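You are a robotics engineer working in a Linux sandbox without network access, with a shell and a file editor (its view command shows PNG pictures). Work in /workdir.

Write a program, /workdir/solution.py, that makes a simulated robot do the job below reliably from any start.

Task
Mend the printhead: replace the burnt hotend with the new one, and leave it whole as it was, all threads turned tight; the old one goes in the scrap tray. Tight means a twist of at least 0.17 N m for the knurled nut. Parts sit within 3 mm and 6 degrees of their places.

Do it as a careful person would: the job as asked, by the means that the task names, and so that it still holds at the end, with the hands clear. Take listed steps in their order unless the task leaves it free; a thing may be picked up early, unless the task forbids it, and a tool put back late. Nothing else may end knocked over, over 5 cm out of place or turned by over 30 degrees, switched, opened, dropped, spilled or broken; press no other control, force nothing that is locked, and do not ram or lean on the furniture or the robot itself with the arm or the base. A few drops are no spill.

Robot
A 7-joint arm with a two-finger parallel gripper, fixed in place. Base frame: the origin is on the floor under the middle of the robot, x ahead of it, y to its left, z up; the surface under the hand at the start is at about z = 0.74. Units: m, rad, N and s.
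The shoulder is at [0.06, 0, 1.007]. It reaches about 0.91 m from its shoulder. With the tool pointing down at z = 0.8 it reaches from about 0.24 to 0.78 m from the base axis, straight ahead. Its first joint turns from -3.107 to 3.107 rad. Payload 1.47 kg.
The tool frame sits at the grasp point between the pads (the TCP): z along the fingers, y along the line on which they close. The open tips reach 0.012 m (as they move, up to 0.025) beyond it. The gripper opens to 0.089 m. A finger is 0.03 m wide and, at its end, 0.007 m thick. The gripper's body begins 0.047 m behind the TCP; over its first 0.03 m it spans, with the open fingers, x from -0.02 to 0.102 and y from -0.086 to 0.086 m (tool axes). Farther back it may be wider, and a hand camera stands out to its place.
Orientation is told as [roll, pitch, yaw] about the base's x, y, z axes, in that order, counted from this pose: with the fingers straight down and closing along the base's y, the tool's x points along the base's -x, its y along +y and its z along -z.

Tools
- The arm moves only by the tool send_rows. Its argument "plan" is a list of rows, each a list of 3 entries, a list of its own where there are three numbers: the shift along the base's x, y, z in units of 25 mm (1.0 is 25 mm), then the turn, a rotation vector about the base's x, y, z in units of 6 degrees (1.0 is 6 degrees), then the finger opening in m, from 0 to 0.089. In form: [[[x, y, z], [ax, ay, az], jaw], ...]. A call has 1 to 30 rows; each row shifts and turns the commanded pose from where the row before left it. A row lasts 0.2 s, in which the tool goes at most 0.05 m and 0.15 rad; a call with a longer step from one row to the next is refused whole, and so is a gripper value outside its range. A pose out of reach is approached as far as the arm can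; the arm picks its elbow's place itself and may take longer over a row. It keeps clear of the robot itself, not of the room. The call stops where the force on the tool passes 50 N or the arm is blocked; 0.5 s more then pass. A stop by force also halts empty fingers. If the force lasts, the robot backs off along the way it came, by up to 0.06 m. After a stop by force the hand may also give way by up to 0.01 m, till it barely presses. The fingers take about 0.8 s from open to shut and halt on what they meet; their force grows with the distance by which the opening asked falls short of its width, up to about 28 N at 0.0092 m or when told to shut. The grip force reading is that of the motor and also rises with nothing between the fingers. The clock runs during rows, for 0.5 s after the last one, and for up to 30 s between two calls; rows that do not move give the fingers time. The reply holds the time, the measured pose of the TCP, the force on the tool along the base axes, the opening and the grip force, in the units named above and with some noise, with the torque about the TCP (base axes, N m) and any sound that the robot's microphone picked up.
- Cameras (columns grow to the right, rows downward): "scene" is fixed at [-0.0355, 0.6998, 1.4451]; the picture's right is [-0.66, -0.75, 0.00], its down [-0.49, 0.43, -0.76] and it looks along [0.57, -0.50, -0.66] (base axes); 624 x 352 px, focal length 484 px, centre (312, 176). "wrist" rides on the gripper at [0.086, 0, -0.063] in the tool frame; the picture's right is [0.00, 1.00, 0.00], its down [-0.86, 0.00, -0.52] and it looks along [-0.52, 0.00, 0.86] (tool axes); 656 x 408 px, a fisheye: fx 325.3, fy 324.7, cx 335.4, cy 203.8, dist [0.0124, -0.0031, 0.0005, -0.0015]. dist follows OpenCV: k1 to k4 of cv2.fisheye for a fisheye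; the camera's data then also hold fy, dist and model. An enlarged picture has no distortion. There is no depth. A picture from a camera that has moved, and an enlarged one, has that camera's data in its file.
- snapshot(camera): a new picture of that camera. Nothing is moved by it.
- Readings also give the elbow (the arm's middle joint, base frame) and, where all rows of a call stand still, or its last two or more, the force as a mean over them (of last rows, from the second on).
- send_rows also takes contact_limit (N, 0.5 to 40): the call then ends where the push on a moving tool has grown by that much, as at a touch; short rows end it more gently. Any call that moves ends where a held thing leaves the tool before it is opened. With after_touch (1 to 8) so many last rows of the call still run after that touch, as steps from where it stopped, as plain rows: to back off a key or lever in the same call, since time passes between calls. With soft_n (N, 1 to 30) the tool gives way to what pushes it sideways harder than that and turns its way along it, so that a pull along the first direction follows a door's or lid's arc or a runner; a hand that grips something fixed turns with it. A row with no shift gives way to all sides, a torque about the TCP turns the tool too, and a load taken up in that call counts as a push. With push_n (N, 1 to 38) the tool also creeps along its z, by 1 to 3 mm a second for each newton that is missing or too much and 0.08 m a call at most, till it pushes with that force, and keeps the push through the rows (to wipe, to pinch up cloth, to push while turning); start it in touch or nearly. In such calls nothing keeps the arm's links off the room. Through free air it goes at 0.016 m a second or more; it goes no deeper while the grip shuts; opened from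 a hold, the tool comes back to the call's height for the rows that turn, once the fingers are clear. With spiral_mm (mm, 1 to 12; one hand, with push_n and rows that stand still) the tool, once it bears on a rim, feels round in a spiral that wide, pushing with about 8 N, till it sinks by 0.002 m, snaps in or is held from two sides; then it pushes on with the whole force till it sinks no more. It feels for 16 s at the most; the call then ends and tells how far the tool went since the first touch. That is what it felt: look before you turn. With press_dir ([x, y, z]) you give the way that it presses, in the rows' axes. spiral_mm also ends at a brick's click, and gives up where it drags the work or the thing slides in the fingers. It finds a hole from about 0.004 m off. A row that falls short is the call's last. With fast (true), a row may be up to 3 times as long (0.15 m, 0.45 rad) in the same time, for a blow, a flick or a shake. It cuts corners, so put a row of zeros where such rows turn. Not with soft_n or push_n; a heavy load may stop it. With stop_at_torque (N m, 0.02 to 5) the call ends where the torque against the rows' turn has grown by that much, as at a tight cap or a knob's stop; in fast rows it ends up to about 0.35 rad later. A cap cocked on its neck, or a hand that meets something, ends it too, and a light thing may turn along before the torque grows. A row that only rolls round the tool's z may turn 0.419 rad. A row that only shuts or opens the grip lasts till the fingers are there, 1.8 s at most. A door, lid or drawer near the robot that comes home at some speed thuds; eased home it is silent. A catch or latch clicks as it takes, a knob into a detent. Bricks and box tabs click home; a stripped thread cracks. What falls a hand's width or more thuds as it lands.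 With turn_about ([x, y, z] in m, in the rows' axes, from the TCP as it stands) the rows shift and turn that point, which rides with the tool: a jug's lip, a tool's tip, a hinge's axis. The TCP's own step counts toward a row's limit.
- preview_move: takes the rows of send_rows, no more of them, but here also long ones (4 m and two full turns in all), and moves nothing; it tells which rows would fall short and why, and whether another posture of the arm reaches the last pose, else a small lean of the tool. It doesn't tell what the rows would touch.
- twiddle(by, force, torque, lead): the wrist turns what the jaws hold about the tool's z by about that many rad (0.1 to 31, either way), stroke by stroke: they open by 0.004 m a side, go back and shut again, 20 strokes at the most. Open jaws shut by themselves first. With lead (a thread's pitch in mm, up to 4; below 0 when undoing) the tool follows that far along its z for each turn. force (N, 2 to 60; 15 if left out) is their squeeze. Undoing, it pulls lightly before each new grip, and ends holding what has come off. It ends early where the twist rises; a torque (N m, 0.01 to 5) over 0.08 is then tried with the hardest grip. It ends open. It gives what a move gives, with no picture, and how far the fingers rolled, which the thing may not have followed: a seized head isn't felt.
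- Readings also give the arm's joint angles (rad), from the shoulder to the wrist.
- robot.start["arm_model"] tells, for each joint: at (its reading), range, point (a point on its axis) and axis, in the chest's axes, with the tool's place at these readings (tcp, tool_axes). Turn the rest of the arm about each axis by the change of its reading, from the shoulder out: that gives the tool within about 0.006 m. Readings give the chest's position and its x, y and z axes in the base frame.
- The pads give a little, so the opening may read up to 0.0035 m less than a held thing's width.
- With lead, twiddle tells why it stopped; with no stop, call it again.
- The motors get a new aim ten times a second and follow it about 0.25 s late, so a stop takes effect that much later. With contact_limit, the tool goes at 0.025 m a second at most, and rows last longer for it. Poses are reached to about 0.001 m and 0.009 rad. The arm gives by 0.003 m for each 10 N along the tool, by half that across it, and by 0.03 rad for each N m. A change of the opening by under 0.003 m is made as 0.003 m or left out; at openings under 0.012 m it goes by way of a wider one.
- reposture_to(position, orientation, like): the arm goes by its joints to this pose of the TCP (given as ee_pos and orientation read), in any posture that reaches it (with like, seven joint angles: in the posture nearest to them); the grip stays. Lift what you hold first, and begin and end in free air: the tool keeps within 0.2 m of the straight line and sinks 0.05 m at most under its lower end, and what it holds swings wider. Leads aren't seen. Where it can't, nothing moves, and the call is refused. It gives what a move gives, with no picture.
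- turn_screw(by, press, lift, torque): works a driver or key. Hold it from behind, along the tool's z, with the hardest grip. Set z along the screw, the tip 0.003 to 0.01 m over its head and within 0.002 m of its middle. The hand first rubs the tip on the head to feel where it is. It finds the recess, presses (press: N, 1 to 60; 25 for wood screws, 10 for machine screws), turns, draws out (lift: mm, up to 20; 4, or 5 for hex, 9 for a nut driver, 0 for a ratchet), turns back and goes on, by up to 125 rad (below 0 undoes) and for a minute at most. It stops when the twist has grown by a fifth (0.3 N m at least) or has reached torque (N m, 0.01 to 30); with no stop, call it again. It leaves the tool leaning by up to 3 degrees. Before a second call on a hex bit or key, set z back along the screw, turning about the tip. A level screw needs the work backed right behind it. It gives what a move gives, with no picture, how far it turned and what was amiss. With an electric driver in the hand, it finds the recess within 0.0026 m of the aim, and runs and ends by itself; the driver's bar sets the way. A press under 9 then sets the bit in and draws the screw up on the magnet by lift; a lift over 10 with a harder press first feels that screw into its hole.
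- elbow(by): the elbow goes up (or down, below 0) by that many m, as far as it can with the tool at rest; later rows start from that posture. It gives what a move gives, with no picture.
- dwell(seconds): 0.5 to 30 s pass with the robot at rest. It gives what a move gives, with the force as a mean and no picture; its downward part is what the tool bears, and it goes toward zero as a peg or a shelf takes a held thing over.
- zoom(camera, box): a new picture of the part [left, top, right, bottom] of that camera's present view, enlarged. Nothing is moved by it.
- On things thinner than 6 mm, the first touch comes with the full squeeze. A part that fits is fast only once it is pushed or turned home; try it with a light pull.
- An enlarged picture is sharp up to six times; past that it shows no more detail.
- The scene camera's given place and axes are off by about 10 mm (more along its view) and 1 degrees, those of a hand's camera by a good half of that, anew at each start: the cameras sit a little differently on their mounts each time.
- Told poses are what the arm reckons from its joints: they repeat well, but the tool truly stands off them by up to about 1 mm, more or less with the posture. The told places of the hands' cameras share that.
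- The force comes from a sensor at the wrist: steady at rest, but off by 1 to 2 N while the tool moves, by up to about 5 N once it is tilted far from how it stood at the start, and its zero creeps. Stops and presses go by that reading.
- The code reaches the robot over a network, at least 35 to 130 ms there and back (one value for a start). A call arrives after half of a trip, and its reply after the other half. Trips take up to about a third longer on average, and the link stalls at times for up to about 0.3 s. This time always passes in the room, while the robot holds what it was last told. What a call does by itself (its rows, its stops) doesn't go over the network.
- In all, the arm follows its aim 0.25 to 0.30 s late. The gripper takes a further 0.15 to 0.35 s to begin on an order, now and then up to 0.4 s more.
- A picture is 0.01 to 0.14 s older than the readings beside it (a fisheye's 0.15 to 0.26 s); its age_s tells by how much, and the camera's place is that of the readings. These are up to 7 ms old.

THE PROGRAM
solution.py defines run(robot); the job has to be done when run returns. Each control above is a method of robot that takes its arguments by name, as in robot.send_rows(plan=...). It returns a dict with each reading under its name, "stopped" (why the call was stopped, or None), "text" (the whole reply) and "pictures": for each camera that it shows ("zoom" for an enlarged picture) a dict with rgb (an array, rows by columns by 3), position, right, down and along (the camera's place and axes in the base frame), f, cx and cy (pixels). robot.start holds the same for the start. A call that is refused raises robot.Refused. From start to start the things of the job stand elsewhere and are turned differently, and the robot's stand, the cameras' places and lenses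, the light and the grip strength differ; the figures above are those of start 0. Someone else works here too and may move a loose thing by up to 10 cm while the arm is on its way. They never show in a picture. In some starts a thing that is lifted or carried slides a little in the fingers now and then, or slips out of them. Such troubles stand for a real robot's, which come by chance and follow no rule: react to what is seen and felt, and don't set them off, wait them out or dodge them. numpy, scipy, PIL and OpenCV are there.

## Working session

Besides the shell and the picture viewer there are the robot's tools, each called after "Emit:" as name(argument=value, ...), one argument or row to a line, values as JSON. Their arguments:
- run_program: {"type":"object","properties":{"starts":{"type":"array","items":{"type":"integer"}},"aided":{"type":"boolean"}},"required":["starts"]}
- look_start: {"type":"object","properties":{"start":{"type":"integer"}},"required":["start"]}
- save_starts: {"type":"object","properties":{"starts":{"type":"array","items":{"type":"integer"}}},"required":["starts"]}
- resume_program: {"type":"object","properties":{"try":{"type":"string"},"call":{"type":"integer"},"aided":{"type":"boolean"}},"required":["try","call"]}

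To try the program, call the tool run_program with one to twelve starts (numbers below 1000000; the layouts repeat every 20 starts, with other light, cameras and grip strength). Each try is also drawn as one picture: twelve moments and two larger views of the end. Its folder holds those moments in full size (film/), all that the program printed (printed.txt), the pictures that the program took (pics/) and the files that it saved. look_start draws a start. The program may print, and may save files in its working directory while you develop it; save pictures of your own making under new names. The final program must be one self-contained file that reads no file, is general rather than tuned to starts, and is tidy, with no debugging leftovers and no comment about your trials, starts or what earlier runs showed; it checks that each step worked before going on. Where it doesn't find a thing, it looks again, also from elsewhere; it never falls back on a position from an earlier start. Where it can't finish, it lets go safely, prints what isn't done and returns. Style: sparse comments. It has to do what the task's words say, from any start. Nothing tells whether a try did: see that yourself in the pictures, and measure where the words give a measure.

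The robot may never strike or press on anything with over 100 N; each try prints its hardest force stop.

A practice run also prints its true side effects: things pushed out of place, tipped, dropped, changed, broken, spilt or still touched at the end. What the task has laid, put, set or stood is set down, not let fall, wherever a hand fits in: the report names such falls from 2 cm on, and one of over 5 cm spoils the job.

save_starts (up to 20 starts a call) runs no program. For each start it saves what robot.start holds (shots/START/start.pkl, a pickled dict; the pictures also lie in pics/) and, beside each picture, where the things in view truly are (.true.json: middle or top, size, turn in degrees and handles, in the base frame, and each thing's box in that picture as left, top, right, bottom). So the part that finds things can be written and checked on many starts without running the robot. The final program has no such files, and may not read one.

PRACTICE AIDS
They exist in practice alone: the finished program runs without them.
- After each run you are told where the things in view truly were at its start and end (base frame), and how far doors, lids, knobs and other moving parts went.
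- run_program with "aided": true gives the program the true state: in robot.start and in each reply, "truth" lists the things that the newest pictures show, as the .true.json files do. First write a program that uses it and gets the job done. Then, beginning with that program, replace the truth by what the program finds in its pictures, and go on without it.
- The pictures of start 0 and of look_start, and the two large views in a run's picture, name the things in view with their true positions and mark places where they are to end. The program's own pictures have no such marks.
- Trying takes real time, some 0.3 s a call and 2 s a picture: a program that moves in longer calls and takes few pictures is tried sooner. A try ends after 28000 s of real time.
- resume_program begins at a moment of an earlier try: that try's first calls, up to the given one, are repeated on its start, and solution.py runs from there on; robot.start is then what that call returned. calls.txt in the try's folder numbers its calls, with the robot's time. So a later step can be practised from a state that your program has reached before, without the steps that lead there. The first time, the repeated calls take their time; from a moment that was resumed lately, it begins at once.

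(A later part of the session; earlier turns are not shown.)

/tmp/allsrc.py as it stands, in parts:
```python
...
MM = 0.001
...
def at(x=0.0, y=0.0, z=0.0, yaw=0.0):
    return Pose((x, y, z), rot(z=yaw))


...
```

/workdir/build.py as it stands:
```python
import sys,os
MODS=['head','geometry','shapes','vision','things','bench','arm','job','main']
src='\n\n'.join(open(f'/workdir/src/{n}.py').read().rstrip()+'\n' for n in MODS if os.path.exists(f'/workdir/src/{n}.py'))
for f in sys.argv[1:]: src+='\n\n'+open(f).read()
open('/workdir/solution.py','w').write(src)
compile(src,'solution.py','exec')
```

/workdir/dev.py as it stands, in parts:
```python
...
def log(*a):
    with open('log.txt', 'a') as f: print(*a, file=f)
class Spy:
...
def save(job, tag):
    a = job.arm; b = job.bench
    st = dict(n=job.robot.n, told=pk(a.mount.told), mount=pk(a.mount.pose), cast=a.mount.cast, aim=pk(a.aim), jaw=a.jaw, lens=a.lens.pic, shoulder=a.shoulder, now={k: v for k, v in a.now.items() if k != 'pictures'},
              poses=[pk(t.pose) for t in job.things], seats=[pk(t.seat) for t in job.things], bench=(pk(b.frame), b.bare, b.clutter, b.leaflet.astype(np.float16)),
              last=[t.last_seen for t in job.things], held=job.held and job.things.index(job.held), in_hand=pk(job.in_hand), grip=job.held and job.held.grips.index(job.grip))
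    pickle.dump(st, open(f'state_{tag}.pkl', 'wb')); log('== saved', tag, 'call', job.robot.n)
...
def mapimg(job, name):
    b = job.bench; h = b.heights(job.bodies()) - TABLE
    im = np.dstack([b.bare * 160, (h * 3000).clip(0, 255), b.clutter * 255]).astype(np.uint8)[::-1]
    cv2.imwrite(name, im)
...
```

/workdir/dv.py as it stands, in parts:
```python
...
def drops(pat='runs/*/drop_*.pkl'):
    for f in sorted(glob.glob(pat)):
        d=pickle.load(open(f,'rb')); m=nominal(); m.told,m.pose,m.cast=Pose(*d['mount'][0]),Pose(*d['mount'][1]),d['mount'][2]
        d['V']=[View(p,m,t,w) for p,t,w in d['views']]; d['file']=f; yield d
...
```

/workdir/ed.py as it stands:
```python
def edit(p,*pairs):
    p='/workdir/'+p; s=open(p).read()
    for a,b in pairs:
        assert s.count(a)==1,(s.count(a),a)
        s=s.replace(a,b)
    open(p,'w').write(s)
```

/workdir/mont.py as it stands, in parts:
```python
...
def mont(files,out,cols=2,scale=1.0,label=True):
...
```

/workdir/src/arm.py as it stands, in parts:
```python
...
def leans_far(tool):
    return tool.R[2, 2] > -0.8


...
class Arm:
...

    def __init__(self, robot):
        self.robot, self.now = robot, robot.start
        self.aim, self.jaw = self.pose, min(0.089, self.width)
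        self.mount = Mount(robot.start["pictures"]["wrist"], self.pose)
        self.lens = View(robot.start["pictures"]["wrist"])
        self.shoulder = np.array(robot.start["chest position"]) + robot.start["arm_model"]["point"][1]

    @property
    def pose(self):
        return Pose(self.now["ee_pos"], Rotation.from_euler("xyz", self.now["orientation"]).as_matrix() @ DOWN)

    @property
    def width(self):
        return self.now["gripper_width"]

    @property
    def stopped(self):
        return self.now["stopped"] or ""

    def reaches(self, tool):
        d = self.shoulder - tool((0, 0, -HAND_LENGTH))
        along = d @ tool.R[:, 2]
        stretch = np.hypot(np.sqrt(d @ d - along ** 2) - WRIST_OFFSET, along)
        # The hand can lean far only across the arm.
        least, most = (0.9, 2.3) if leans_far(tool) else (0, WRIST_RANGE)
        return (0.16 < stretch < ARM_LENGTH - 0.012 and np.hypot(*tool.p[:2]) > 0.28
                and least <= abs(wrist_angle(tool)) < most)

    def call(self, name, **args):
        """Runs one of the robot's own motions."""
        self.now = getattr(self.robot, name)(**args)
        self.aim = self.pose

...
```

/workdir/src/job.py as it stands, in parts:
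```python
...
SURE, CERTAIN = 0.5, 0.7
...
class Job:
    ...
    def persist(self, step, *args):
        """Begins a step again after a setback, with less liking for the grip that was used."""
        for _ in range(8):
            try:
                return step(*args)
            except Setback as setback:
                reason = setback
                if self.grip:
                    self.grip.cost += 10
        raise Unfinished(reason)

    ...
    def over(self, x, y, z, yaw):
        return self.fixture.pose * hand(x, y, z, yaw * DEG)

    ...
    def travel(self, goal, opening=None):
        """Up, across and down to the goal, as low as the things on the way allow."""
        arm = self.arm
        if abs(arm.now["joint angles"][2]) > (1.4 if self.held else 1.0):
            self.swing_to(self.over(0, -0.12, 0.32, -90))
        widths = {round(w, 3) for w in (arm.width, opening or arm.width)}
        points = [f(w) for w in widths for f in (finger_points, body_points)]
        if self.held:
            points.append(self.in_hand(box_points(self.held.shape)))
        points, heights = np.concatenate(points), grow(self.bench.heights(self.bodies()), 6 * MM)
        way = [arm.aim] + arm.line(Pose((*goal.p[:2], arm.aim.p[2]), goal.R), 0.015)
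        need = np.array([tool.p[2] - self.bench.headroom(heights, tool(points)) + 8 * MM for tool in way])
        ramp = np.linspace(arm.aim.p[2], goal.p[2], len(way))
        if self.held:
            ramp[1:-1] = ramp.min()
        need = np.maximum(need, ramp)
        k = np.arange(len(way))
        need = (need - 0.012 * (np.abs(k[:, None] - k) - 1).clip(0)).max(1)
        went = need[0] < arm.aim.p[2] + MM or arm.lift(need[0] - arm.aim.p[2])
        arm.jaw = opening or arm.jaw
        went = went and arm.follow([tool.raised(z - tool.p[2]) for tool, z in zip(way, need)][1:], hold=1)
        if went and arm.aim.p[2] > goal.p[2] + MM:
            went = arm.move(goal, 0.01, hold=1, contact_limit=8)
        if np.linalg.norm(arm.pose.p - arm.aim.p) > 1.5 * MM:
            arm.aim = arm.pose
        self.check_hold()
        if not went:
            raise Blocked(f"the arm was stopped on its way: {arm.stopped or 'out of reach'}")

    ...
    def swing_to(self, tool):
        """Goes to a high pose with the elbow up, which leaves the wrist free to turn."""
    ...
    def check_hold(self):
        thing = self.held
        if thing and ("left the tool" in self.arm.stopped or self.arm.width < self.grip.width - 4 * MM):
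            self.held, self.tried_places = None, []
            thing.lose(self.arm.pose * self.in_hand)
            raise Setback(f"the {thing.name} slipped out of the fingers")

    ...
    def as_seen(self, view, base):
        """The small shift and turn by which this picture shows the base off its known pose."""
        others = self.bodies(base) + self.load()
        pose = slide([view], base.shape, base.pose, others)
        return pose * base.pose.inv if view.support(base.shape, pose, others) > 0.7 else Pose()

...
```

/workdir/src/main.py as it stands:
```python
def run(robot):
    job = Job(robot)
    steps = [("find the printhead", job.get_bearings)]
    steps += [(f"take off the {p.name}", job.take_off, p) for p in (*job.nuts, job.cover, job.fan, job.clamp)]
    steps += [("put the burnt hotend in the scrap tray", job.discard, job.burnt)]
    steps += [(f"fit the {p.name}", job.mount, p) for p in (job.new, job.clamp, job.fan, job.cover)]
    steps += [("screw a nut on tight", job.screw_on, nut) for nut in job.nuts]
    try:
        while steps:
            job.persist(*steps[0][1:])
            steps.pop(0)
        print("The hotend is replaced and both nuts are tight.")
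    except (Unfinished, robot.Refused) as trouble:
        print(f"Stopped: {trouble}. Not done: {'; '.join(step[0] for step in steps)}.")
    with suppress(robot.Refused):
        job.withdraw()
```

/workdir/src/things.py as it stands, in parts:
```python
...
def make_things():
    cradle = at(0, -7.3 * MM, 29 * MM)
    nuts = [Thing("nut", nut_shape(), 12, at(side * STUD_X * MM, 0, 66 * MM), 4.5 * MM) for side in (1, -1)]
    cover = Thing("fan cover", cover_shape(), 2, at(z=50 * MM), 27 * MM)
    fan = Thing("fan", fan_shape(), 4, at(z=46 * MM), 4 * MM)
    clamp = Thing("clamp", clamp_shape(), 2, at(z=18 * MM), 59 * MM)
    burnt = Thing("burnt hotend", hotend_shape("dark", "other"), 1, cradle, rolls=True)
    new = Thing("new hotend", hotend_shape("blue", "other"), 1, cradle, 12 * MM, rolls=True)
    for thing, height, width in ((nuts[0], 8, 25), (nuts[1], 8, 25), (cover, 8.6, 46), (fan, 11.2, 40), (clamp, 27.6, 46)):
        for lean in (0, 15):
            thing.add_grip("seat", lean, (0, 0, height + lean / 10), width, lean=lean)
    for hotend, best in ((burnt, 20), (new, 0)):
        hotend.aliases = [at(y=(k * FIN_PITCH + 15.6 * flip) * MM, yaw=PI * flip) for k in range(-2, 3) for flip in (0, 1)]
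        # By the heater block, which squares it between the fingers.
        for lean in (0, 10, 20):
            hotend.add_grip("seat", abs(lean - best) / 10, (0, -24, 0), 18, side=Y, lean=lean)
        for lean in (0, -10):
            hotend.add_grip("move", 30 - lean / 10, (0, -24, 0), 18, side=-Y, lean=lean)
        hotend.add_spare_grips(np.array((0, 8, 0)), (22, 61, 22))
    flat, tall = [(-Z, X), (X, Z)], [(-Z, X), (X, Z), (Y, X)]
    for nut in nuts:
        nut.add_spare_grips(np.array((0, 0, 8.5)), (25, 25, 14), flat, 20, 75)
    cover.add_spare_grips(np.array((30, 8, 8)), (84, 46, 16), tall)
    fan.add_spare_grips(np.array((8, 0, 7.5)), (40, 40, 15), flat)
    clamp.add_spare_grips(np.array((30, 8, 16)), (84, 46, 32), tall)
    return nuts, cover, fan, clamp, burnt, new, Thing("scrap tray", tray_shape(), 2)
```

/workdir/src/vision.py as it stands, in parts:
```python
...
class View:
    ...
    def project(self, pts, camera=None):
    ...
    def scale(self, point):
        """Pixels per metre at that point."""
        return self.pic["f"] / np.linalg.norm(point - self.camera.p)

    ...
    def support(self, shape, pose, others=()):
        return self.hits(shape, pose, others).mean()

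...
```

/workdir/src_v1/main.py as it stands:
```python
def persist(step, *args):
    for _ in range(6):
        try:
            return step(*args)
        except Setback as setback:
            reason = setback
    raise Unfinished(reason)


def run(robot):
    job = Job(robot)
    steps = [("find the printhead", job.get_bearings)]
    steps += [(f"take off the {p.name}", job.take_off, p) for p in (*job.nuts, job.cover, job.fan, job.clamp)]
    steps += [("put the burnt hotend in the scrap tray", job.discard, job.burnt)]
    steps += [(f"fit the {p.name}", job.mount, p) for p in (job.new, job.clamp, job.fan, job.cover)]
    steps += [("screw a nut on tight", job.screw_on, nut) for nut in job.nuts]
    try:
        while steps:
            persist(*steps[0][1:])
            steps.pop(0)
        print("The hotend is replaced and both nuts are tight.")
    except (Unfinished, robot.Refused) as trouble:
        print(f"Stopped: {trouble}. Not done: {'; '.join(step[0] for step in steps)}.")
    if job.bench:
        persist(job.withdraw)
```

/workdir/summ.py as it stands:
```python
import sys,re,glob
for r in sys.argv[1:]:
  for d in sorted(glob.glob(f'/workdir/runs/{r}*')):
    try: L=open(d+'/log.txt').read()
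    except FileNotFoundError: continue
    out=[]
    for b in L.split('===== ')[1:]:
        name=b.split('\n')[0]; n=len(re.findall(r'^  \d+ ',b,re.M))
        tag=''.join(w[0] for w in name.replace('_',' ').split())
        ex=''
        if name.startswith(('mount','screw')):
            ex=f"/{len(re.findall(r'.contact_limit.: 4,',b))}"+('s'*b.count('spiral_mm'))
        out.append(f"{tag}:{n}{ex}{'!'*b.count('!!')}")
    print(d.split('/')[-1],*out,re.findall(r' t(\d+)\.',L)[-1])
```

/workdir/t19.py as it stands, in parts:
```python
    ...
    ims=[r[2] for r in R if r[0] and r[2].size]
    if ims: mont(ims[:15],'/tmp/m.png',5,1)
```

```bash
cd /workdir && python3 - <<'EOF'
from ed import edit
edit('src/job.py',('''        if abs(arm.now["joint angles"][2]) > (1.4 if self.held else 1.0):
            self.swing_to(self.over(0, -0.12, 0.32, -90))
''','''        if arm.askew > 0.8:
            arm.call("elbow", by=0.15)
            self.check_hold()
        if arm.askew > 1.5 and not leans_far(arm.aim):
            with suppress(self.robot.Refused):
                self.swing_to(self.over(0, -0.12, 0.32, -90))
'''),('except Setback as setback:','except (Setback, self.robot.Refused) as setback:'))
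edit('src/arm.py',('''    def reaches(self, tool):''','''    @property
    def askew(self):
        """How far the elbow has drifted to the side, which takes room from the wrist."""
        return abs(self.now["joint angles"][2])

    def reaches(self, tool):'''))
edit('src/main.py',('except (Unfinished, robot.Refused) as trouble','except Unfinished as trouble'))
EOF
for s in 8 19; do echo == $s; awk '/===== mount new/{f=1} /===== mount clamp/{f=0} f' runs/032_start$s/log.txt | grep -E "fit#|limit': 4" | sed -E 's/support//; s/colour [0-9.]+ \[[^]]*\] yaw [-0-9.]+ tilt [0-9.]+//' | cut -c1-170 | tail -n 17; done; for s in 3 10 14 15 18; do awk '/===== mount new/{f=1} /===== mount clamp/{f=0} f' runs/032_start$s/log.txt | grep -E "fit#" | tail -n 3 | sed -E 's/support//; s/colour [0-9.]+ \[[^]]*\] yaw [-0-9.]+ tilt [0-9.]+//; s/ +/ /g' | tr '\n' '|'; echo; done
```

```text
== 8
    fit#330 new hotend  0.90  fx [219.2, -0.3, 11.0] yaw 160.5 tilt 0.0
    fit#333 new hotend  0.85  fx [219.1, -0.2, 11.0] yaw 160.4 tilt 0.0
    fit#344 new hotend (held)  0.83  fx [0.4, -7.2, 48.5] yaw -0.2 tilt 0.1
    fit#344 fixture  0.60  fx [0.1, -0.3, 0.0] yaw 0.1 tilt 0.0
  351  {'contact_limit': 4, 'n': 18, 'd': [0.0, 0.0, -17.7]} t583.9 [0.434,0.2693,0.8007] [0.0,0.0,3.136] [0.0,0.2,0.5] 0.018 28.0 0.01 j3,7 0.351 0.735 ['stopped in row 
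    fit#353 new hotend (held)  0.84  fx [0.5, -6.7, 44.7] yaw -0.2 tilt 0.3
    fit#353 fixture  0.63  fx [0.4, -0.4, 0.0] yaw 0.0 tilt 0.0
  358  {'contact_limit': 4, 'n': 18, 'd': [0.0, 0.0, -18.0]} t592.7 [0.4339,0.2694,0.801] [0.002,-0.007,3.133] [-1.1,-0.2,1.7] 0.018 27.8 -0.02 j3,7 0.351 0.737 ['stopped
    fit#360 new hotend (held)  0.83  fx [-0.4, -7.7, 44.7] yaw 0.2 tilt 0.1
    fit#360 fixture  0.64  fx [0.6, -0.3, 0.0] yaw 0.0 tilt 0.0
  367  {'contact_limit': 4, 'n': 19, 'd': [0.0, 0.0, -18.3]} t603.7 [0.4346,0.2689,0.8009] [0.002,-0.005,-3.142] [-0.5,-0.4,1.0] 0.018 27.8 -0.01 j3,7 0.351 0.728 ['stopp
    fit#369 new hotend (held)  0.80  fx [0.3, -6.3, 44.6] yaw 0.2 tilt 0.1
    fit#369 fixture  0.57  fx [0.2, -0.5, 0.0] yaw 0.0 tilt 0.0
  372  {'contact_limit': 4, 'n': 18, 'd': [0.0, 0.0, -17.5]} t612.5 [0.4325,0.2698,0.7901] [0.002,-0.007,3.133] [-0.8,-0.3,0.8] 0.018 28.0 -0.01 j3,7 0.34 0.75 ['stopped 
    fit#375 new hotend  0.88  fx [0.7, -7.8, 29.4] yaw -0.1 tilt 2.0
== 19
    fit#352 new hotend  0.85  fx [236.5, 56.7, 10.1] yaw -174.7 tilt 1.0
    fit#358 new hotend (held)  0.94  fx [-210.4, -93.3, 41.0] yaw 0.5 tilt 6.1
    fit#365 new hotend  0.88  fx [-210.9, -93.0, 11.0] yaw 0.2 tilt 0.0
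    fit#368 new hotend  0.87  fx [-211.0, -93.1, 11.0] yaw 0.5 tilt 0.0
    fit#376 new hotend (held)  0.90  fx [-1.4, -6.7, 49.4] yaw 0.4 tilt 0.7
    fit#376 fixture  0.56  fx [-0.1, -0.5, 0.0] yaw 0.0 tilt 0.0
  383  {'contact_limit': 4, 'n': 18, 'd': [0.0, 0.0, -17.8]} t636.5 [0.6344,0.0187,0.8007] [0.002,-0.007,3.138] [-0.5,0.0,0.4] 0.018 28.2 0.0 j3,7 -0.106 -0.014 ['stopped
    fit#385 new hotend (held)  0.87  fx [-0.1, -6.9, 45.6] yaw 0.1 tilt 0.3
    fit#385 fixture  0.59  fx [-0.2, -0.6, 0.0] yaw 0.0 tilt 0.0
  389  {'contact_limit': 4, 'n': 18, 'd': [0.0, 0.0, -17.9]} t644.0 [0.6346,0.0186,0.8009] [0.002,-0.007,3.138] [-0.9,-0.5,1.0] 0.018 27.6 0.0 j3,7 -0.106 -0.014 ['stoppe
    fit#391 new hotend (held)  0.90  fx [-0.4, -6.9, 44.6] yaw 0.1 tilt 0.3
    fit#391 fixture  0.60  fx [-0.2, -0.7, 0.0] yaw 0.0 tilt 0.0
  396  {'contact_limit': 4, 'n': 18, 'd': [0.0, 0.0, -17.6]} t653.0 [0.6354,0.0187,0.8009] [-0.002,-0.007,3.135] [-0.9,0.1,0.8] 0.018 28.2 0.01 j3,7 -0.105 -0.012 ['stopp
    fit#398 new hotend (held)  0.85  fx [0.4, -5.7, 44.3] yaw -0.1 tilt 0.3
    fit#398 fixture  0.62  fx [-0.2, -0.6, 0.0] yaw 0.0 tilt 0.0
  405  {'contact_limit': 4, 'n': 19, 'd': [0.0, 0.0, -18.2]} t665.9 [0.6338,0.019,0.79] [0.005,-0.014,3.135] [-0.8,-0.2,0.8] 0.018 27.7 0.0 j3,7 -0.105 -0.005 ['stopped i
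    fit#408 new hotend  0.91  fx [-0.5, -7.0, 29.6] yaw -0.2 tilt 1.2
 fit#345 new hotend (held) 0.85 fx [0.4, -8.8, 48.1] yaw -0.0 tilt 0.1| fit#345 fixture 0.86 fx [0.2, -0.5, 0.0] yaw 0.1 tilt 0.0| fit#355 new hotend 0.90 fx [-0.2, -7.2, 29.4] yaw -0.2 tilt 0.5|
 fit#345 new hotend (held) 0.84 fx [-0.7, -8.0, 48.9] yaw -0.1 tilt 0.3| fit#345 fixture 0.85 fx [-0.1, -0.5, 0.0] yaw -0.0 tilt 0.0| fit#355 new hotend 0.88 fx [-0.5, -7.3, 29.4] yaw -0.0 tilt 3.7|
 fit#339 new hotend (held) 0.82 fx [-0.6, -6.9, 50.3] yaw 0.1 tilt 0.4| fit#339 fixture 0.72 fx [0.1, -0.6, 0.0] yaw 0.0 tilt 0.0| fit#349 new hotend 0.90 fx [-0.1, -7.9, 29.4] yaw 0.2 tilt 0.3|
 fit#350 new hotend (held) 0.83 fx [0.4, -6.1, 48.7] yaw 0.5 tilt 0.3| fit#350 fixture 0.90 fx [-0.3, -0.2, 0.0] yaw 0.0 tilt 0.0| fit#356 new hotend 0.90 fx [-0.2, -6.9, 29.3] yaw -0.5 tilt 0.3|
 fit#344 new hotend (held) 0.86 fx [-0.8, -6.2, 48.5] yaw 0.5 tilt 0.1| fit#344 fixture 0.70 fx [-0.3, -0.4, 0.0] yaw 0.1 tilt 0.0| fit#354 new hotend 0.90 fx [-0.3, -7.1, 29.6] yaw 0.0 tilt 3.7|
```

```bash
cd /workdir && python3 - <<'EOF'
from ed import edit
edit('src/things.py',('cradle = at(0, -7.3 * MM, 29 * MM)','cradle = at(0, -7.7 * MM, 29 * MM)'))
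edit('src/job.py',('view.support(base.shape, pose, others) > 0.7 else','view.support(base.shape, pose, others) > SURE else'))
EOF
cat > t25.py <<'EOF'
from t19 import *
ims=[]
for d in [d for p in ('runs/02[89]*/drop_*.pkl','runs/032*/drop_*.pkl') for d in drops(p)]:
    if d['name']!='new hotend' or not d['truth']: continue
    c=np.array(d['truth']['centre'])
    if np.linalg.norm((c-d['last'])[:2])>.035: continue
    print(d['file'],d['truth'])
    for v in d['V'][1:]:
        c2=v.project(c).astype(int); h=int(v.scale(c)*.036); x,y=c2
        im=cv2.resize(v.rgb[max(0,y-h):y+h,max(0,x-h):x+h,::-1],(340,340),interpolation=cv2.INTER_CUBIC); cv2.putText(im,f"tilt {d['truth']['tilt']}",(4,16),0,.6,(0,255,255),2); ims.append(im)
mont(ims[:12],'/tmp/m.png',4,1)
EOF
python3 t25.py | cut -c1-330
```

```text
runs/029_start17/drop_08.pkl {'name': 'new hotend', 'centre': [0.481, 0.126, 0.769], 'size': [0.022, 0.061, 0.022], 'yaw': -91.0, 'tilt': 81, 'foot_top_z': [0.756, 0.782]}
runs/029_start17/drop_09.pkl {'name': 'new hotend', 'centre': [0.431, 0.055, 0.751], 'size': [0.022, 0.061, 0.022], 'yaw': -39.0, 'tilt': 70, 'foot_top_z': [0.737, 0.765]}
runs/029_start17/drop_10.pkl {'name': 'new hotend', 'centre': [0.508, 0.119, 0.769], 'size': [0.022, 0.061, 0.022], 'yaw': 90.0, 'tilt': 96, 'foot_top_z': [0.757, 0.781]}
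runs/032_start19/drop_01.pkl {'name': 'new hotend', 'centre': [0.723, -0.216, 0.751], 'size': [0.022, 0.061, 0.022], 'yaw': 95.0, 'tilt': 0, 'foot_top_z': [0.74, 0.762]}
```

View /tmp/m.png

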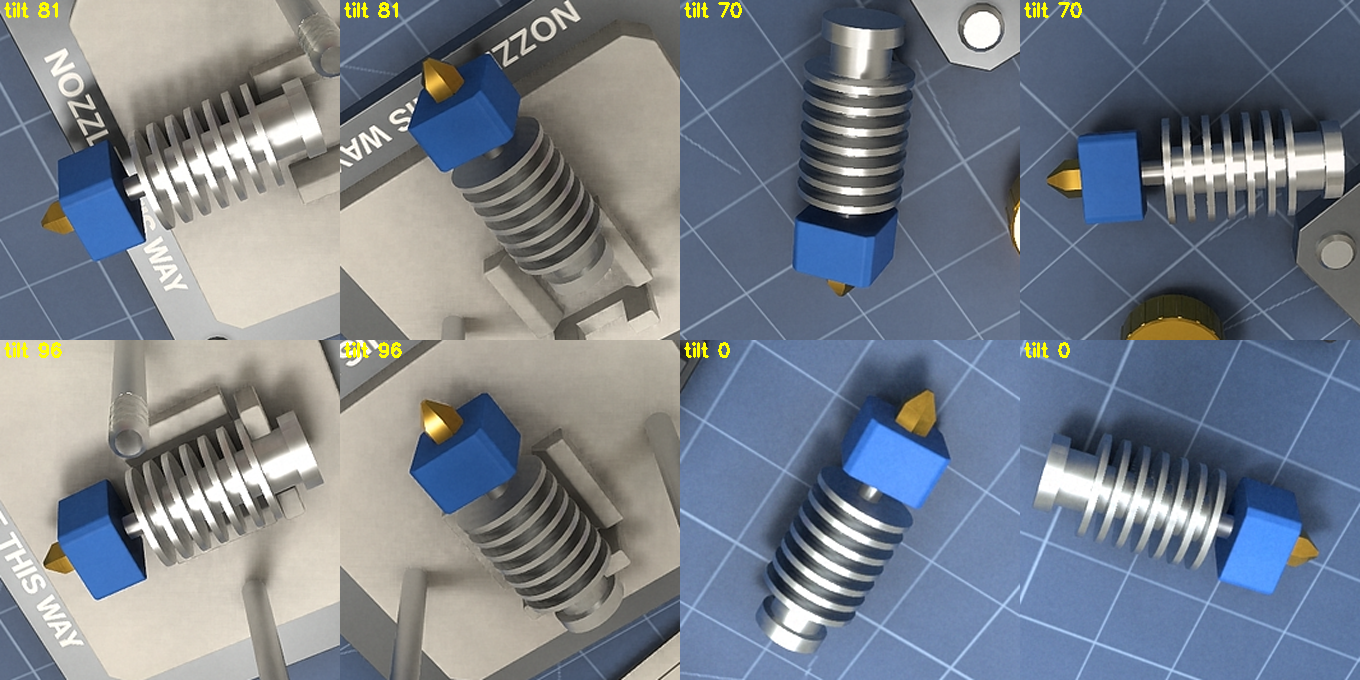

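```bash
cd /workdir && cat > full.py <<'EOF'
_run, _Job, _persist = run, Job, Job.persist
def Job(robot):
    global JOB
    JOB = _Job(robot); return JOB
COUNT = [0]; TRUE = {}
def persist(job, step, *args):
    log('=====', step.__name__, *[a.name for a in args])
    r = _persist(job, step, *args)
    COUNT[0] += 1; save(JOB, str(COUNT[0]))
    if COUNT[0] in (1, 6): mapimg(JOB, f'map{COUNT[0]}.png')
    if COUNT[0] in (1, 8, 9, 10, 11, 13):
        log('TRUE', COUNT[0], [(t['name'].split()[-1] if 'hotend' not in t['name'] else t['name'][:3], t['centre'], t['yaw'], t['tilt']) for t in job.robot.last_truth or [] if 'centre' in t])
    return r
_Job.persist = persist
def run(robot):
    import resource
    try: _run(Spy(robot))
    except Exception:
        log(traceback.format_exc()); print(traceback.format_exc()[-600:])
    log('MEM', resource.getrusage(0).ru_maxrss // 1024, 'CPU', round(time.process_time()))
EOF
python3 build.py dev.py full.py
```

```text
(no output)
```

Emit:
run_program(
  starts=[0,5,7,8,13,16,21,24],
  aided=true,
)

```text
start 0: the program ran to its end; ended at 1046 s after 705 calls; force stops 0; side effects: none; picture: runs/034_start0/film.png
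truly, at the start (base frame, m): new hotend middle [0.482, 0.379, 0.751], turned 98.0 degrees; purple clamp middle [0.465, 0.27, 0.774], turned -90.0 degrees; black fan middle [0.465, 0.27, 0.793], turned -90.0 degrees; grey fan cover middle [0.465, 0.27, 0.798], turned -90.0 degrees; knurled nut middle [0.465, 0.303, 0.813], turned -90.0 degrees; knurled nut middle [0.465, 0.237, 0.813], turned -90.0 degrees; burnt hotend middle [0.458, 0.27, 0.769], turned -90.0 degrees; scrap tray top [0.453, 0.48, 0.744], turned -84.0 degrees; leaflet middle [0.691, 0.235, 0.873], turned -88.0 degrees
truly, at the end (base frame, m): new hotend middle [0.458, 0.27, 0.769], turned -90.0 degrees; purple clamp middle [0.465, 0.27, 0.774], turned -90.0 degrees; black fan middle [0.466, 0.27, 0.793], turned -90.0 degrees; grey fan cover middle [0.465, 0.269, 0.798], turned -89.0 degrees; knurled nut middle [0.465, 0.303, 0.813], turned -151.0 degrees; knurled nut middle [0.465, 0.237, 0.813], turned -146.0 degrees; burnt hotend middle [0.45, 0.48, 0.755], turned -9.0 degrees; scrap tray top [0.453, 0.48, 0.744], turned -84.0 degrees; leaflet middle [0.691, 0.235, 0.873], turned -88.0 degrees; scrap tray middle [0.453, 0.48, 0.753], turned -84.0 degrees
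The hotend is replaced and both nuts are tight.

start 5: the program ran to its end; ended at 1023 s after 731 calls; force stops 0; side effects: none; picture: runs/034_start5/film.png
truly, at the start (base frame, m): new hotend middle [0.044, 0.571, 0.751], turned -159.0 degrees; purple clamp middle [0.244, 0.484, 0.774], turned -45.0 degrees; black fan middle [0.244, 0.484, 0.793], turned -45.0 degrees; grey fan cover middle [0.244, 0.484, 0.798], turned -45.0 degrees; knurled nut middle [0.221, 0.508, 0.813], turned -45.0 degrees; knurled nut middle [0.267, 0.461, 0.813], turned -45.0 degrees; burnt hotend middle [0.239, 0.479, 0.769], turned -45.0 degrees; scrap tray top [0.099, 0.691, 0.744], turned -41.0 degrees; scrap tray middle [0.099, 0.691, 0.753], turned -41.0 degrees; leaflet middle [0.402, 0.639, 0.873], turned -46.0 degrees
truly, at the end (base frame, m): new hotend middle [0.239, 0.479, 0.769], turned -45.0 degrees; purple clamp middle [0.244, 0.485, 0.774], turned -45.0 degrees; black fan middle [0.244, 0.486, 0.793], turned -45.0 degrees; grey fan cover middle [0.244, 0.485, 0.798], turned -45.0 degrees; knurled nut middle [0.221, 0.508, 0.813], turned -97.0 degrees; knurled nut middle [0.267, 0.461, 0.813], turned -114.0 degrees; burnt hotend middle [0.101, 0.693, 0.755], turned 34.0 degrees; scrap tray top [0.099, 0.691, 0.744], turned -41.0 degrees; leaflet middle [0.402, 0.639, 0.873], turned -46.0 degrees; scrap tray middle [0.099, 0.691, 0.753], turned -41.0 degrees
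The hotend is replaced and both nuts are tight.

start 7: the program ran to its end; ended at 988 s after 704 calls; force stops 0; side effects: none; picture: runs/034_start7/film.png
truly, at the start (base frame, m): new hotend middle [0.536, 0.034, 0.751], turned 45.0 degrees; purple clamp middle [0.465, 0.17, 0.774], turned -90.0 degrees; black fan middle [0.465, 0.17, 0.793], turned -90.0 degrees; grey fan cover middle [0.465, 0.17, 0.798], turned -90.0 degrees; knurled nut middle [0.465, 0.203, 0.813], turned -90.0 degrees; knurled nut middle [0.465, 0.137, 0.813], turned -90.0 degrees; burnt hotend middle [0.458, 0.17, 0.769], turned -90.0 degrees; scrap tray top [0.386, 0.324, 0.744], turned -113.0 degrees; scrap tray middle [0.386, 0.324, 0.753], turned -113.0 degrees; leaflet middle [0.684, 0.202, 0.873], turned -92.0 degrees
truly, at the end (base frame, m): new hotend middle [0.458, 0.169, 0.769], turned -90.0 degrees; purple clamp middle [0.465, 0.17, 0.774], turned -90.0 degrees; black fan middle [0.465, 0.171, 0.793], turned -90.0 degrees; grey fan cover middle [0.465, 0.17, 0.798], turned -90.0 degrees; knurled nut middle [0.465, 0.203, 0.813], turned -146.0 degrees; knurled nut middle [0.465, 0.137, 0.813], turned -136.0 degrees; burnt hotend middle [0.388, 0.323, 0.755], turned -39.0 degrees; scrap tray top [0.386, 0.324, 0.744], turned -113.0 degrees; leaflet middle [0.684, 0.202, 0.873], turned -92.0 degrees; scrap tray middle [0.386, 0.324, 0.753], turned -113.0 degrees
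The hotend is replaced and both nuts are tight.

start 8: the program ran to its end; ended at 1056 s after 709 calls; force stops 0; side effects: none; picture: runs/034_start8/film.png
truly, at the start (base frame, m): new hotend middle [0.464, 0.051, 0.751], turned 70.0 degrees; purple clamp middle [0.465, 0.27, 0.774], turned -90.0 degrees; black fan middle [0.465, 0.27, 0.793], turned -90.0 degrees; grey fan cover middle [0.465, 0.27, 0.798], turned -90.0 degrees; knurled nut middle [0.465, 0.303, 0.813], turned -90.0 degrees; knurled nut middle [0.465, 0.237, 0.813], turned -90.0 degrees; burnt hotend middle [0.458, 0.27, 0.769], turned -90.0 degrees; scrap tray top [0.457, 0.416, 0.744], turned -55.0 degrees; scrap tray middle [0.457, 0.416, 0.753], turned -55.0 degrees
truly, at the end (base frame, m): new hotend middle [0.458, 0.271, 0.769], turned -91.0 degrees; purple clamp middle [0.465, 0.269, 0.774], turned -90.0 degrees; black fan middle [0.465, 0.269, 0.793], turned -90.0 degrees; grey fan cover middle [0.465, 0.27, 0.798], turned -90.0 degrees; knurled nut middle [0.465, 0.303, 0.813], turned -155.0 degrees; knurled nut middle [0.465, 0.237, 0.813], turned -143.0 degrees; burnt hotend middle [0.453, 0.416, 0.755], turned 20.0 degrees; scrap tray top [0.457, 0.416, 0.744], turned -55.0 degrees; scrap tray middle [0.457, 0.416, 0.753], turned -55.0 degrees; leaflet middle [0.682, 0.301, 0.873], turned -92.0 degrees
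The hotend is replaced and both nuts are tight.

start 13: the program ran to its end; ended at 383 s after 252 calls; force stops 0; side effects: none; picture: runs/034_start13/film.png
truly, at the start (base frame, m): new hotend middle [0.573, 0.2, 0.751], turned 42.0 degrees; purple clamp middle [0.565, 0.07, 0.774], turned -90.0 degrees; black fan middle [0.565, 0.07, 0.793], turned -90.0 degrees; grey fan cover middle [0.565, 0.07, 0.798], turned -90.0 degrees; knurled nut middle [0.565, 0.103, 0.813], turned -90.0 degrees; knurled nut middle [0.565, 0.037, 0.813], turned -90.0 degrees; burnt hotend middle [0.558, 0.07, 0.769], turned -90.0 degrees; scrap tray top [0.58, 0.319, 0.744], turned -74.0 degrees; scrap tray middle [0.58, 0.319, 0.753], turned -74.0 degrees; orange filament spool middle [0.495, 0.6, 0.816], turned -85.0 degrees
truly, at the end (base frame, m): new hotend middle [0.573, 0.2, 0.751], turned 42.0 degrees; purple clamp middle [0.565, 0.07, 0.774], turned -90.0 degrees; black fan middle [0.565, 0.07, 0.793], turned -90.0 degrees; grey fan cover middle [0.565, 0.07, 0.798], turned -90.0 degrees; knurled nut middle [0.565, 0.103, 0.813], turned -90.0 degrees; knurled nut middle [0.683, -0.001, 0.747], turned -141.0 degrees; burnt hotend middle [0.558, 0.07, 0.769], turned -90.0 degrees; scrap tray top [0.58, 0.319, 0.744], turned -74.0 degrees; leaflet middle [0.796, 0.12, 0.873], turned -92.0 degrees; scrap tray middle [0.58, 0.319, 0.753], turned -74.0 degrees
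Stopped: the fingers have no room at the nut. Not done: take off the nut; take off the nut; take off the fan cover; take off the fan; take off the clamp; put the burnt hotend in the scrap tray; fit the new hotend; fit the clamp; fit the fan; fit the fan cover; screw a nut on tight; screw a nut on tight.

start 16: the program ran to its end; ended at 1094 s after 740 calls; force stops 0; side effects: none; picture: runs/034_start16/film.png
truly, at the start (base frame, m): new hotend middle [0.158, 0.462, 0.751], turned -91.0 degrees; purple clamp middle [0.244, 0.555, 0.774], turned -45.0 degrees; black fan middle [0.244, 0.555, 0.793], turned -45.0 degrees; grey fan cover middle [0.244, 0.555, 0.798], turned -45.0 degrees; knurled nut middle [0.221, 0.578, 0.813], turned -45.0 degrees; knurled nut middle [0.267, 0.532, 0.813], turned -45.0 degrees; burnt hotend middle [0.239, 0.55, 0.769], turned -45.0 degrees; scrap tray top [0.108, 0.644, 0.744], turned -73.0 degrees
truly, at the end (base frame, m): new hotend middle [0.239, 0.55, 0.769], turned -45.0 degrees; purple clamp middle [0.244, 0.556, 0.774], turned -45.0 degrees; black fan middle [0.243, 0.556, 0.793], turned -45.0 degrees; grey fan cover middle [0.244, 0.555, 0.798], turned 135.0 degrees; knurled nut middle [0.221, 0.578, 0.813], turned -101.0 degrees; knurled nut middle [0.267, 0.532, 0.813], turned -92.0 degrees; burnt hotend middle [0.108, 0.646, 0.755], turned 2.0 degrees; scrap tray top [0.108, 0.644, 0.744], turned -73.0 degrees; leaflet middle [0.382, 0.719, 0.873], turned -45.0 degrees; scrap tray middle [0.108, 0.644, 0.753], turned -73.0 degrees
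The hotend is replaced and both nuts are tight.

start 21: the program ran to its end; ended at 1063 s after 712 calls; force stops 0; side effects: none; picture: runs/034_start21/film.png
truly, at the start (base frame, m): new hotend middle [0.426, 0.347, 0.751], turned -118.0 degrees; purple clamp middle [0.315, 0.484, 0.774], turned -45.0 degrees; black fan middle [0.315, 0.484, 0.793], turned -45.0 degrees; grey fan cover middle [0.315, 0.484, 0.798], turned -45.0 degrees; knurled nut middle [0.291, 0.508, 0.813], turned -45.0 degrees; knurled nut middle [0.338, 0.461, 0.813], turned -45.0 degrees; burnt hotend middle [0.309, 0.479, 0.769], turned -45.0 degrees; scrap tray top [0.201, 0.624, 0.744], turned -18.0 degrees; scrap tray middle [0.201, 0.624, 0.753], turned -18.0 degrees
truly, at the end (base frame, m): new hotend middle [0.309, 0.479, 0.769], turned -45.0 degrees; purple clamp middle [0.314, 0.484, 0.774], turned 135.0 degrees; black fan middle [0.314, 0.484, 0.793], turned -45.0 degrees; grey fan cover middle [0.315, 0.485, 0.798], turned -45.0 degrees; knurled nut middle [0.291, 0.508, 0.813], turned -94.0 degrees; knurled nut middle [0.338, 0.461, 0.813], turned -87.0 degrees; burnt hotend middle [0.198, 0.626, 0.755], turned -18.0 degrees; scrap tray top [0.201, 0.624, 0.744], turned -18.0 degrees; scrap tray middle [0.201, 0.624, 0.753], turned -18.0 degrees; leaflet middle [0.471, 0.66, 0.873], turned -46.0 degrees
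The hotend is replaced and both nuts are tight.

start 24: the program ran to its end; ended at 1006 s after 692 calls; force stops 0; side effects: none; picture: runs/034_start24/film.png
truly, at the start (base frame, m): new hotend middle [0.235, 0.447, 0.751], turned 104.0 degrees; purple clamp middle [0.35, 0.52, 0.774], turned -45.0 degrees; black fan middle [0.35, 0.52, 0.793], turned -45.0 degrees; grey fan cover middle [0.35, 0.52, 0.798], turned -45.0 degrees; knurled nut middle [0.327, 0.543, 0.813], turned -45.0 degrees; knurled nut middle [0.373, 0.496, 0.813], turned -45.0 degrees; burnt hotend middle [0.345, 0.514, 0.769], turned -45.0 degrees; scrap tray top [0.209, 0.686, 0.744], turned -61.0 degrees
truly, at the end (base frame, m): new hotend middle [0.345, 0.515, 0.769], turned -45.0 degrees; purple clamp middle [0.35, 0.52, 0.774], turned -45.0 degrees; black fan middle [0.35, 0.52, 0.793], turned -45.0 degrees; grey fan cover middle [0.35, 0.52, 0.798], turned -45.0 degrees; knurled nut middle [0.327, 0.543, 0.813], turned -95.0 degrees; knurled nut middle [0.373, 0.496, 0.813], turned -81.0 degrees; burnt hotend middle [0.206, 0.686, 0.755], turned 14.0 degrees; scrap tray top [0.209, 0.686, 0.744], turned -61.0 degrees; leaflet middle [0.462, 0.701, 0.873], turned -45.0 degrees; scrap tray middle [0.209, 0.686, 0.753], turned -61.0 degrees
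The hotend is replaced and both nuts are tight.
```

```bash
cd /workdir; python3 summ.py 034; grep -E "IDENTIFY|!!|REFUSED" runs/034*/log.txt | sed 's/log.txt://' | cut -c10-200 | uniq -c | head -40; grep -h MEM runs/034*/log.txt | tr '\n' ' '; grep -h "TRUE 13" runs/034*/log.txt | python3 -c "
import sys
for l in sys.stdin: print([(n,t) for n,c,y,t in eval(l[8:]) if n not in('leaflet','tray')])"; grep -B8 -m1 '!!' runs/034_start13/log.txt | cut -c1-250
```

```text
034_start0 gb:10 ton:106 ton:111 tofc:14 tof:15 toc:17 dbh:19 mnh:38/1 mc:22/3 mf:18/1 mfc:19/1s son:122/1 son:124/1 1046
034_start13 gb:10 ton:201!!!!!!!!! 383
034_start16 gb:10 ton:119 ton:107 tofc:17 tof:18 toc:12 dbh:20 mnh:27/1 mc:22/1s mf:22/1 mfc:41/2! son:128/1 son:122/1 1094
034_start21 gb:9 ton:110 ton:113 tofc:17 tof:13 toc:15 dbh:19 mnh:15/1 mc:31/3 mf:22/1 mfc:20/2 son:135/1 son:123/1 1063
034_start24 gb:9 ton:107 ton:113 tofc:12 tof:17 toc:17 dbh:19 mnh:19/1 mc:17/1s mf:22/1 mfc:22/2 son:123/1 son:129/1 1006
034_start5 gb:10 ton:135! ton:103 tofc:17 tof:18 toc:12 dbh:19 mnh:22/1 mc:18/1s mf:22/1 mfc:23/2 son:135/1 son:120/1 1022
034_start7 gb:9 ton:109 ton:111 tofc:17 tof:12 toc:13 dbh:21 mnh:31/1 mc:19/3 mf:18/1 mfc:16/2 son:130/1 son:128/1 988
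034_start8 gb:9 ton:117 ton:108 tofc:12 tof:17 toc:12 dbh:19 mnh:23/1 mc:18/3 mf:42/2! mfc:13/1s son:119/1 son:130/1 1055
      1 start13/!! Setback the nut slipped out of the fingers
      1 start13/IDENTIFY nut 0.90 fx [63.1, 106.5, 13.6] yaw 94.1 tilt 180.0 truth ([63.0, 106.7, 7.0], 180) err 0.2 5s
      1 start13/!! Setback the nut was not gripped well
      1 start13/IDENTIFY nut 0.85 fx [60.8, 110.1, 13.6] yaw 107.4 tilt 180.0 truth ([61.0, 109.7, 7.0], 180) err 0.4 5s
      1 start13/!! Setback the nut was not gripped well
      1 start13/IDENTIFY nut 0.85 fx [66.1, 112.0, 13.6] yaw 63.4 tilt 180.0 truth ([66.0, 111.7, 7.0], 180) err 0.3 5s
      1 start13/!! Setback the nut was not gripped well
      1 start13/IDENTIFY nut 0.79 fx [68.2, 114.6, 13.6] yaw 90.0 tilt 180.0 truth ([68.0, 114.7, 7.0], 180) err 0.2 5s
      1 start13/!! Setback the nut was not gripped well
      1 start13/IDENTIFY nut 0.85 fx [70.8, 117.8, 13.6] yaw 90.0 tilt 180.0 truth ([71.0, 117.7, 7.0], 180) err 0.2 5s
      3 start13/!! Setback the fingers have no room at the nut
      1 start13/!! Unfinished the fingers have no room at the nut
      1 start16/IDENTIFY new hotend 0.93 fx [4.2, -126.8, 10.1] yaw -46.0 tilt 0.4 truth ([5.6, -126.5, 11.0], 0) err 1.2 7s
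      1 start16/!! Setback the fan cover slipped out of the fingers
      1 start16/IDENTIFY fan cover 0.97 fx [154.3, -29.8, 0.0] yaw -179.7 tilt 0.0 truth ([155.1, -30.0, 8.0], 0) err 0.7 15s
      1 start21/IDENTIFY clamp 0.92 fx [-245.6, -99.2, -0.8] yaw 177.4 tilt 0.1 truth ([-245.7, -99.5, 16.0], 0) err 0.8 16s
      1 start5/!! Setback the nut slipped out of the fingers
      1 start5/IDENTIFY nut 0.59 fx [-4.4, 4.2, 66.2] yaw 49.7 tilt 17.5 truth ([-7.8, 1.0, 73.0], 0) err 2.7 4s
      1 start5/IDENTIFY nut 0.68 fx [151.7, 55.0, 10.1] yaw -175.5 tilt 72.6 truth ([-7.8, 1.0, 73.0], 0) err 155.4 5s
      1 start5/IDENTIFY nut 0.90 fx [-7.8, 1.5, 65.5] yaw 70.4 tilt 0.9 truth ([-7.8, 1.0, 73.0], 0) err 0.7 4s
      1 start8/!! Setback the fan does not sit right
MEM 236 CPU 34 MEM 236 CPU 48 MEM 235 CPU 56 MEM 235 CPU 49 MEM 235 CPU 33 MEM 236 CPU 47 MEM 236 CPU 34 MEM 236 CPU 33 [('new', 1), ('clamp', 0), ('fan', 0), ('cover', 0), ('nut', 0), ('nut', 0), ('bur', 19)]
[('new', 2), ('clamp', 0), ('fan', 0), ('cover', 0), ('nut', 0), ('nut', 0), ('bur', 6)]
[('new', 0), ('clamp', 0), ('fan', 0), ('cover', 0), ('nut', 0), ('nut', 0), ('bur', 19)]
[('new', 3), ('clamp', 0), ('fan', 0), ('cover', 0), ('nut', 0), ('nut', 0), ('bur', 19)]
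[('new', 0), ('clamp', 0), ('fan', 0), ('cover', 0), ('nut', 0), ('nut', 0), ('bur', 19)]
[('new', 1), ('clamp', 0), ('fan', 0), ('cover', 0), ('nut', 0), ('nut', 0), ('bur', 19)]
[('new', 2), ('clamp', 0), ('fan', 0), ('cover', 0), ('nut', 0), ('nut', 0), ('bur', 19)]
  115  {'n': 6, 'd': [0.0, 0.0, 0.0]} t183.2 [0.5652,0.0373,0.841] [0.0,-0.002,-2.981] [-0.7,0.4,0.3] 0.0355 0.0 -0.02 j3,7 0.038 -0.077 
  116  {'n': 1, 'd': [-0.0, -0.6, -0.7]} t184.1 [0.5656,0.0362,0.8398] [0.0,-0.002,-2.976] [0.0,0.4,0.1] 0.0355 0.0 0.0 j3,7 0.04 -0.082 
  117  {'n': 1, 'd': [0.0, 0.0, 0.0]} t185.3 [0.5653,0.0366,0.8398] [-0.001,-0.002,-2.976] [-0.8,1.8,0.5] 0.0247 27.7 0.0 j3,7 0.04 -0.084 
  118  {'n': 1, 'd': [0.0, 0.0, 1.3]} t186.2 [0.5653,0.0366,0.8398] [-0.001,-0.002,-2.976] [0.6,1.2,-2.5] 0.0247 27.6 -0.01 j3,7 0.04 -0.082 
  119  {'n': 7, 'd': [0.0, 0.0, 0.0]} t188.2 [0.5647,0.0367,0.841] [0.0,-0.007,-0.571] [-3.5,1.5,-0.7] 0.0247 28.2 0.0 j3,7 0.365 -2.388 
  120  {'contact_limit': 4, 'n': 5, 'd': [0.0, 0.0, 4.0]} t189.8 [0.5649,0.0365,0.844] [0.0,-0.007,-0.574] [-2.9,1.4,-1.9] 0.0247 28.1 -0.01 j3,7 0.365 -2.388 
  121  {'n': 1, 'd': [0.0, 0.0, 9.0]} t190.8 [0.566,0.0366,0.8544] [0.002,-0.01,-0.576] [-0.5,-0.3,-0.4] 0.0247 28.4 0.0 j3,7 0.368 -2.391 
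  122  {'n': 9, 'd': [53.2, -66.6, -55.1]} t192.6 [0.601,-0.0082,0.8266] [0.0,-0.007,-1.243] [-0.1,0.0,0.1] 0.0 22.3 0.0 j3,7 0.229 -1.819 ['stopped in row 6: the held thing left the tool; the commanded pose is now the measured one']
!! Setback the nut slipped out of the fingers
```

View /workdir/runs/034_start13/film.png

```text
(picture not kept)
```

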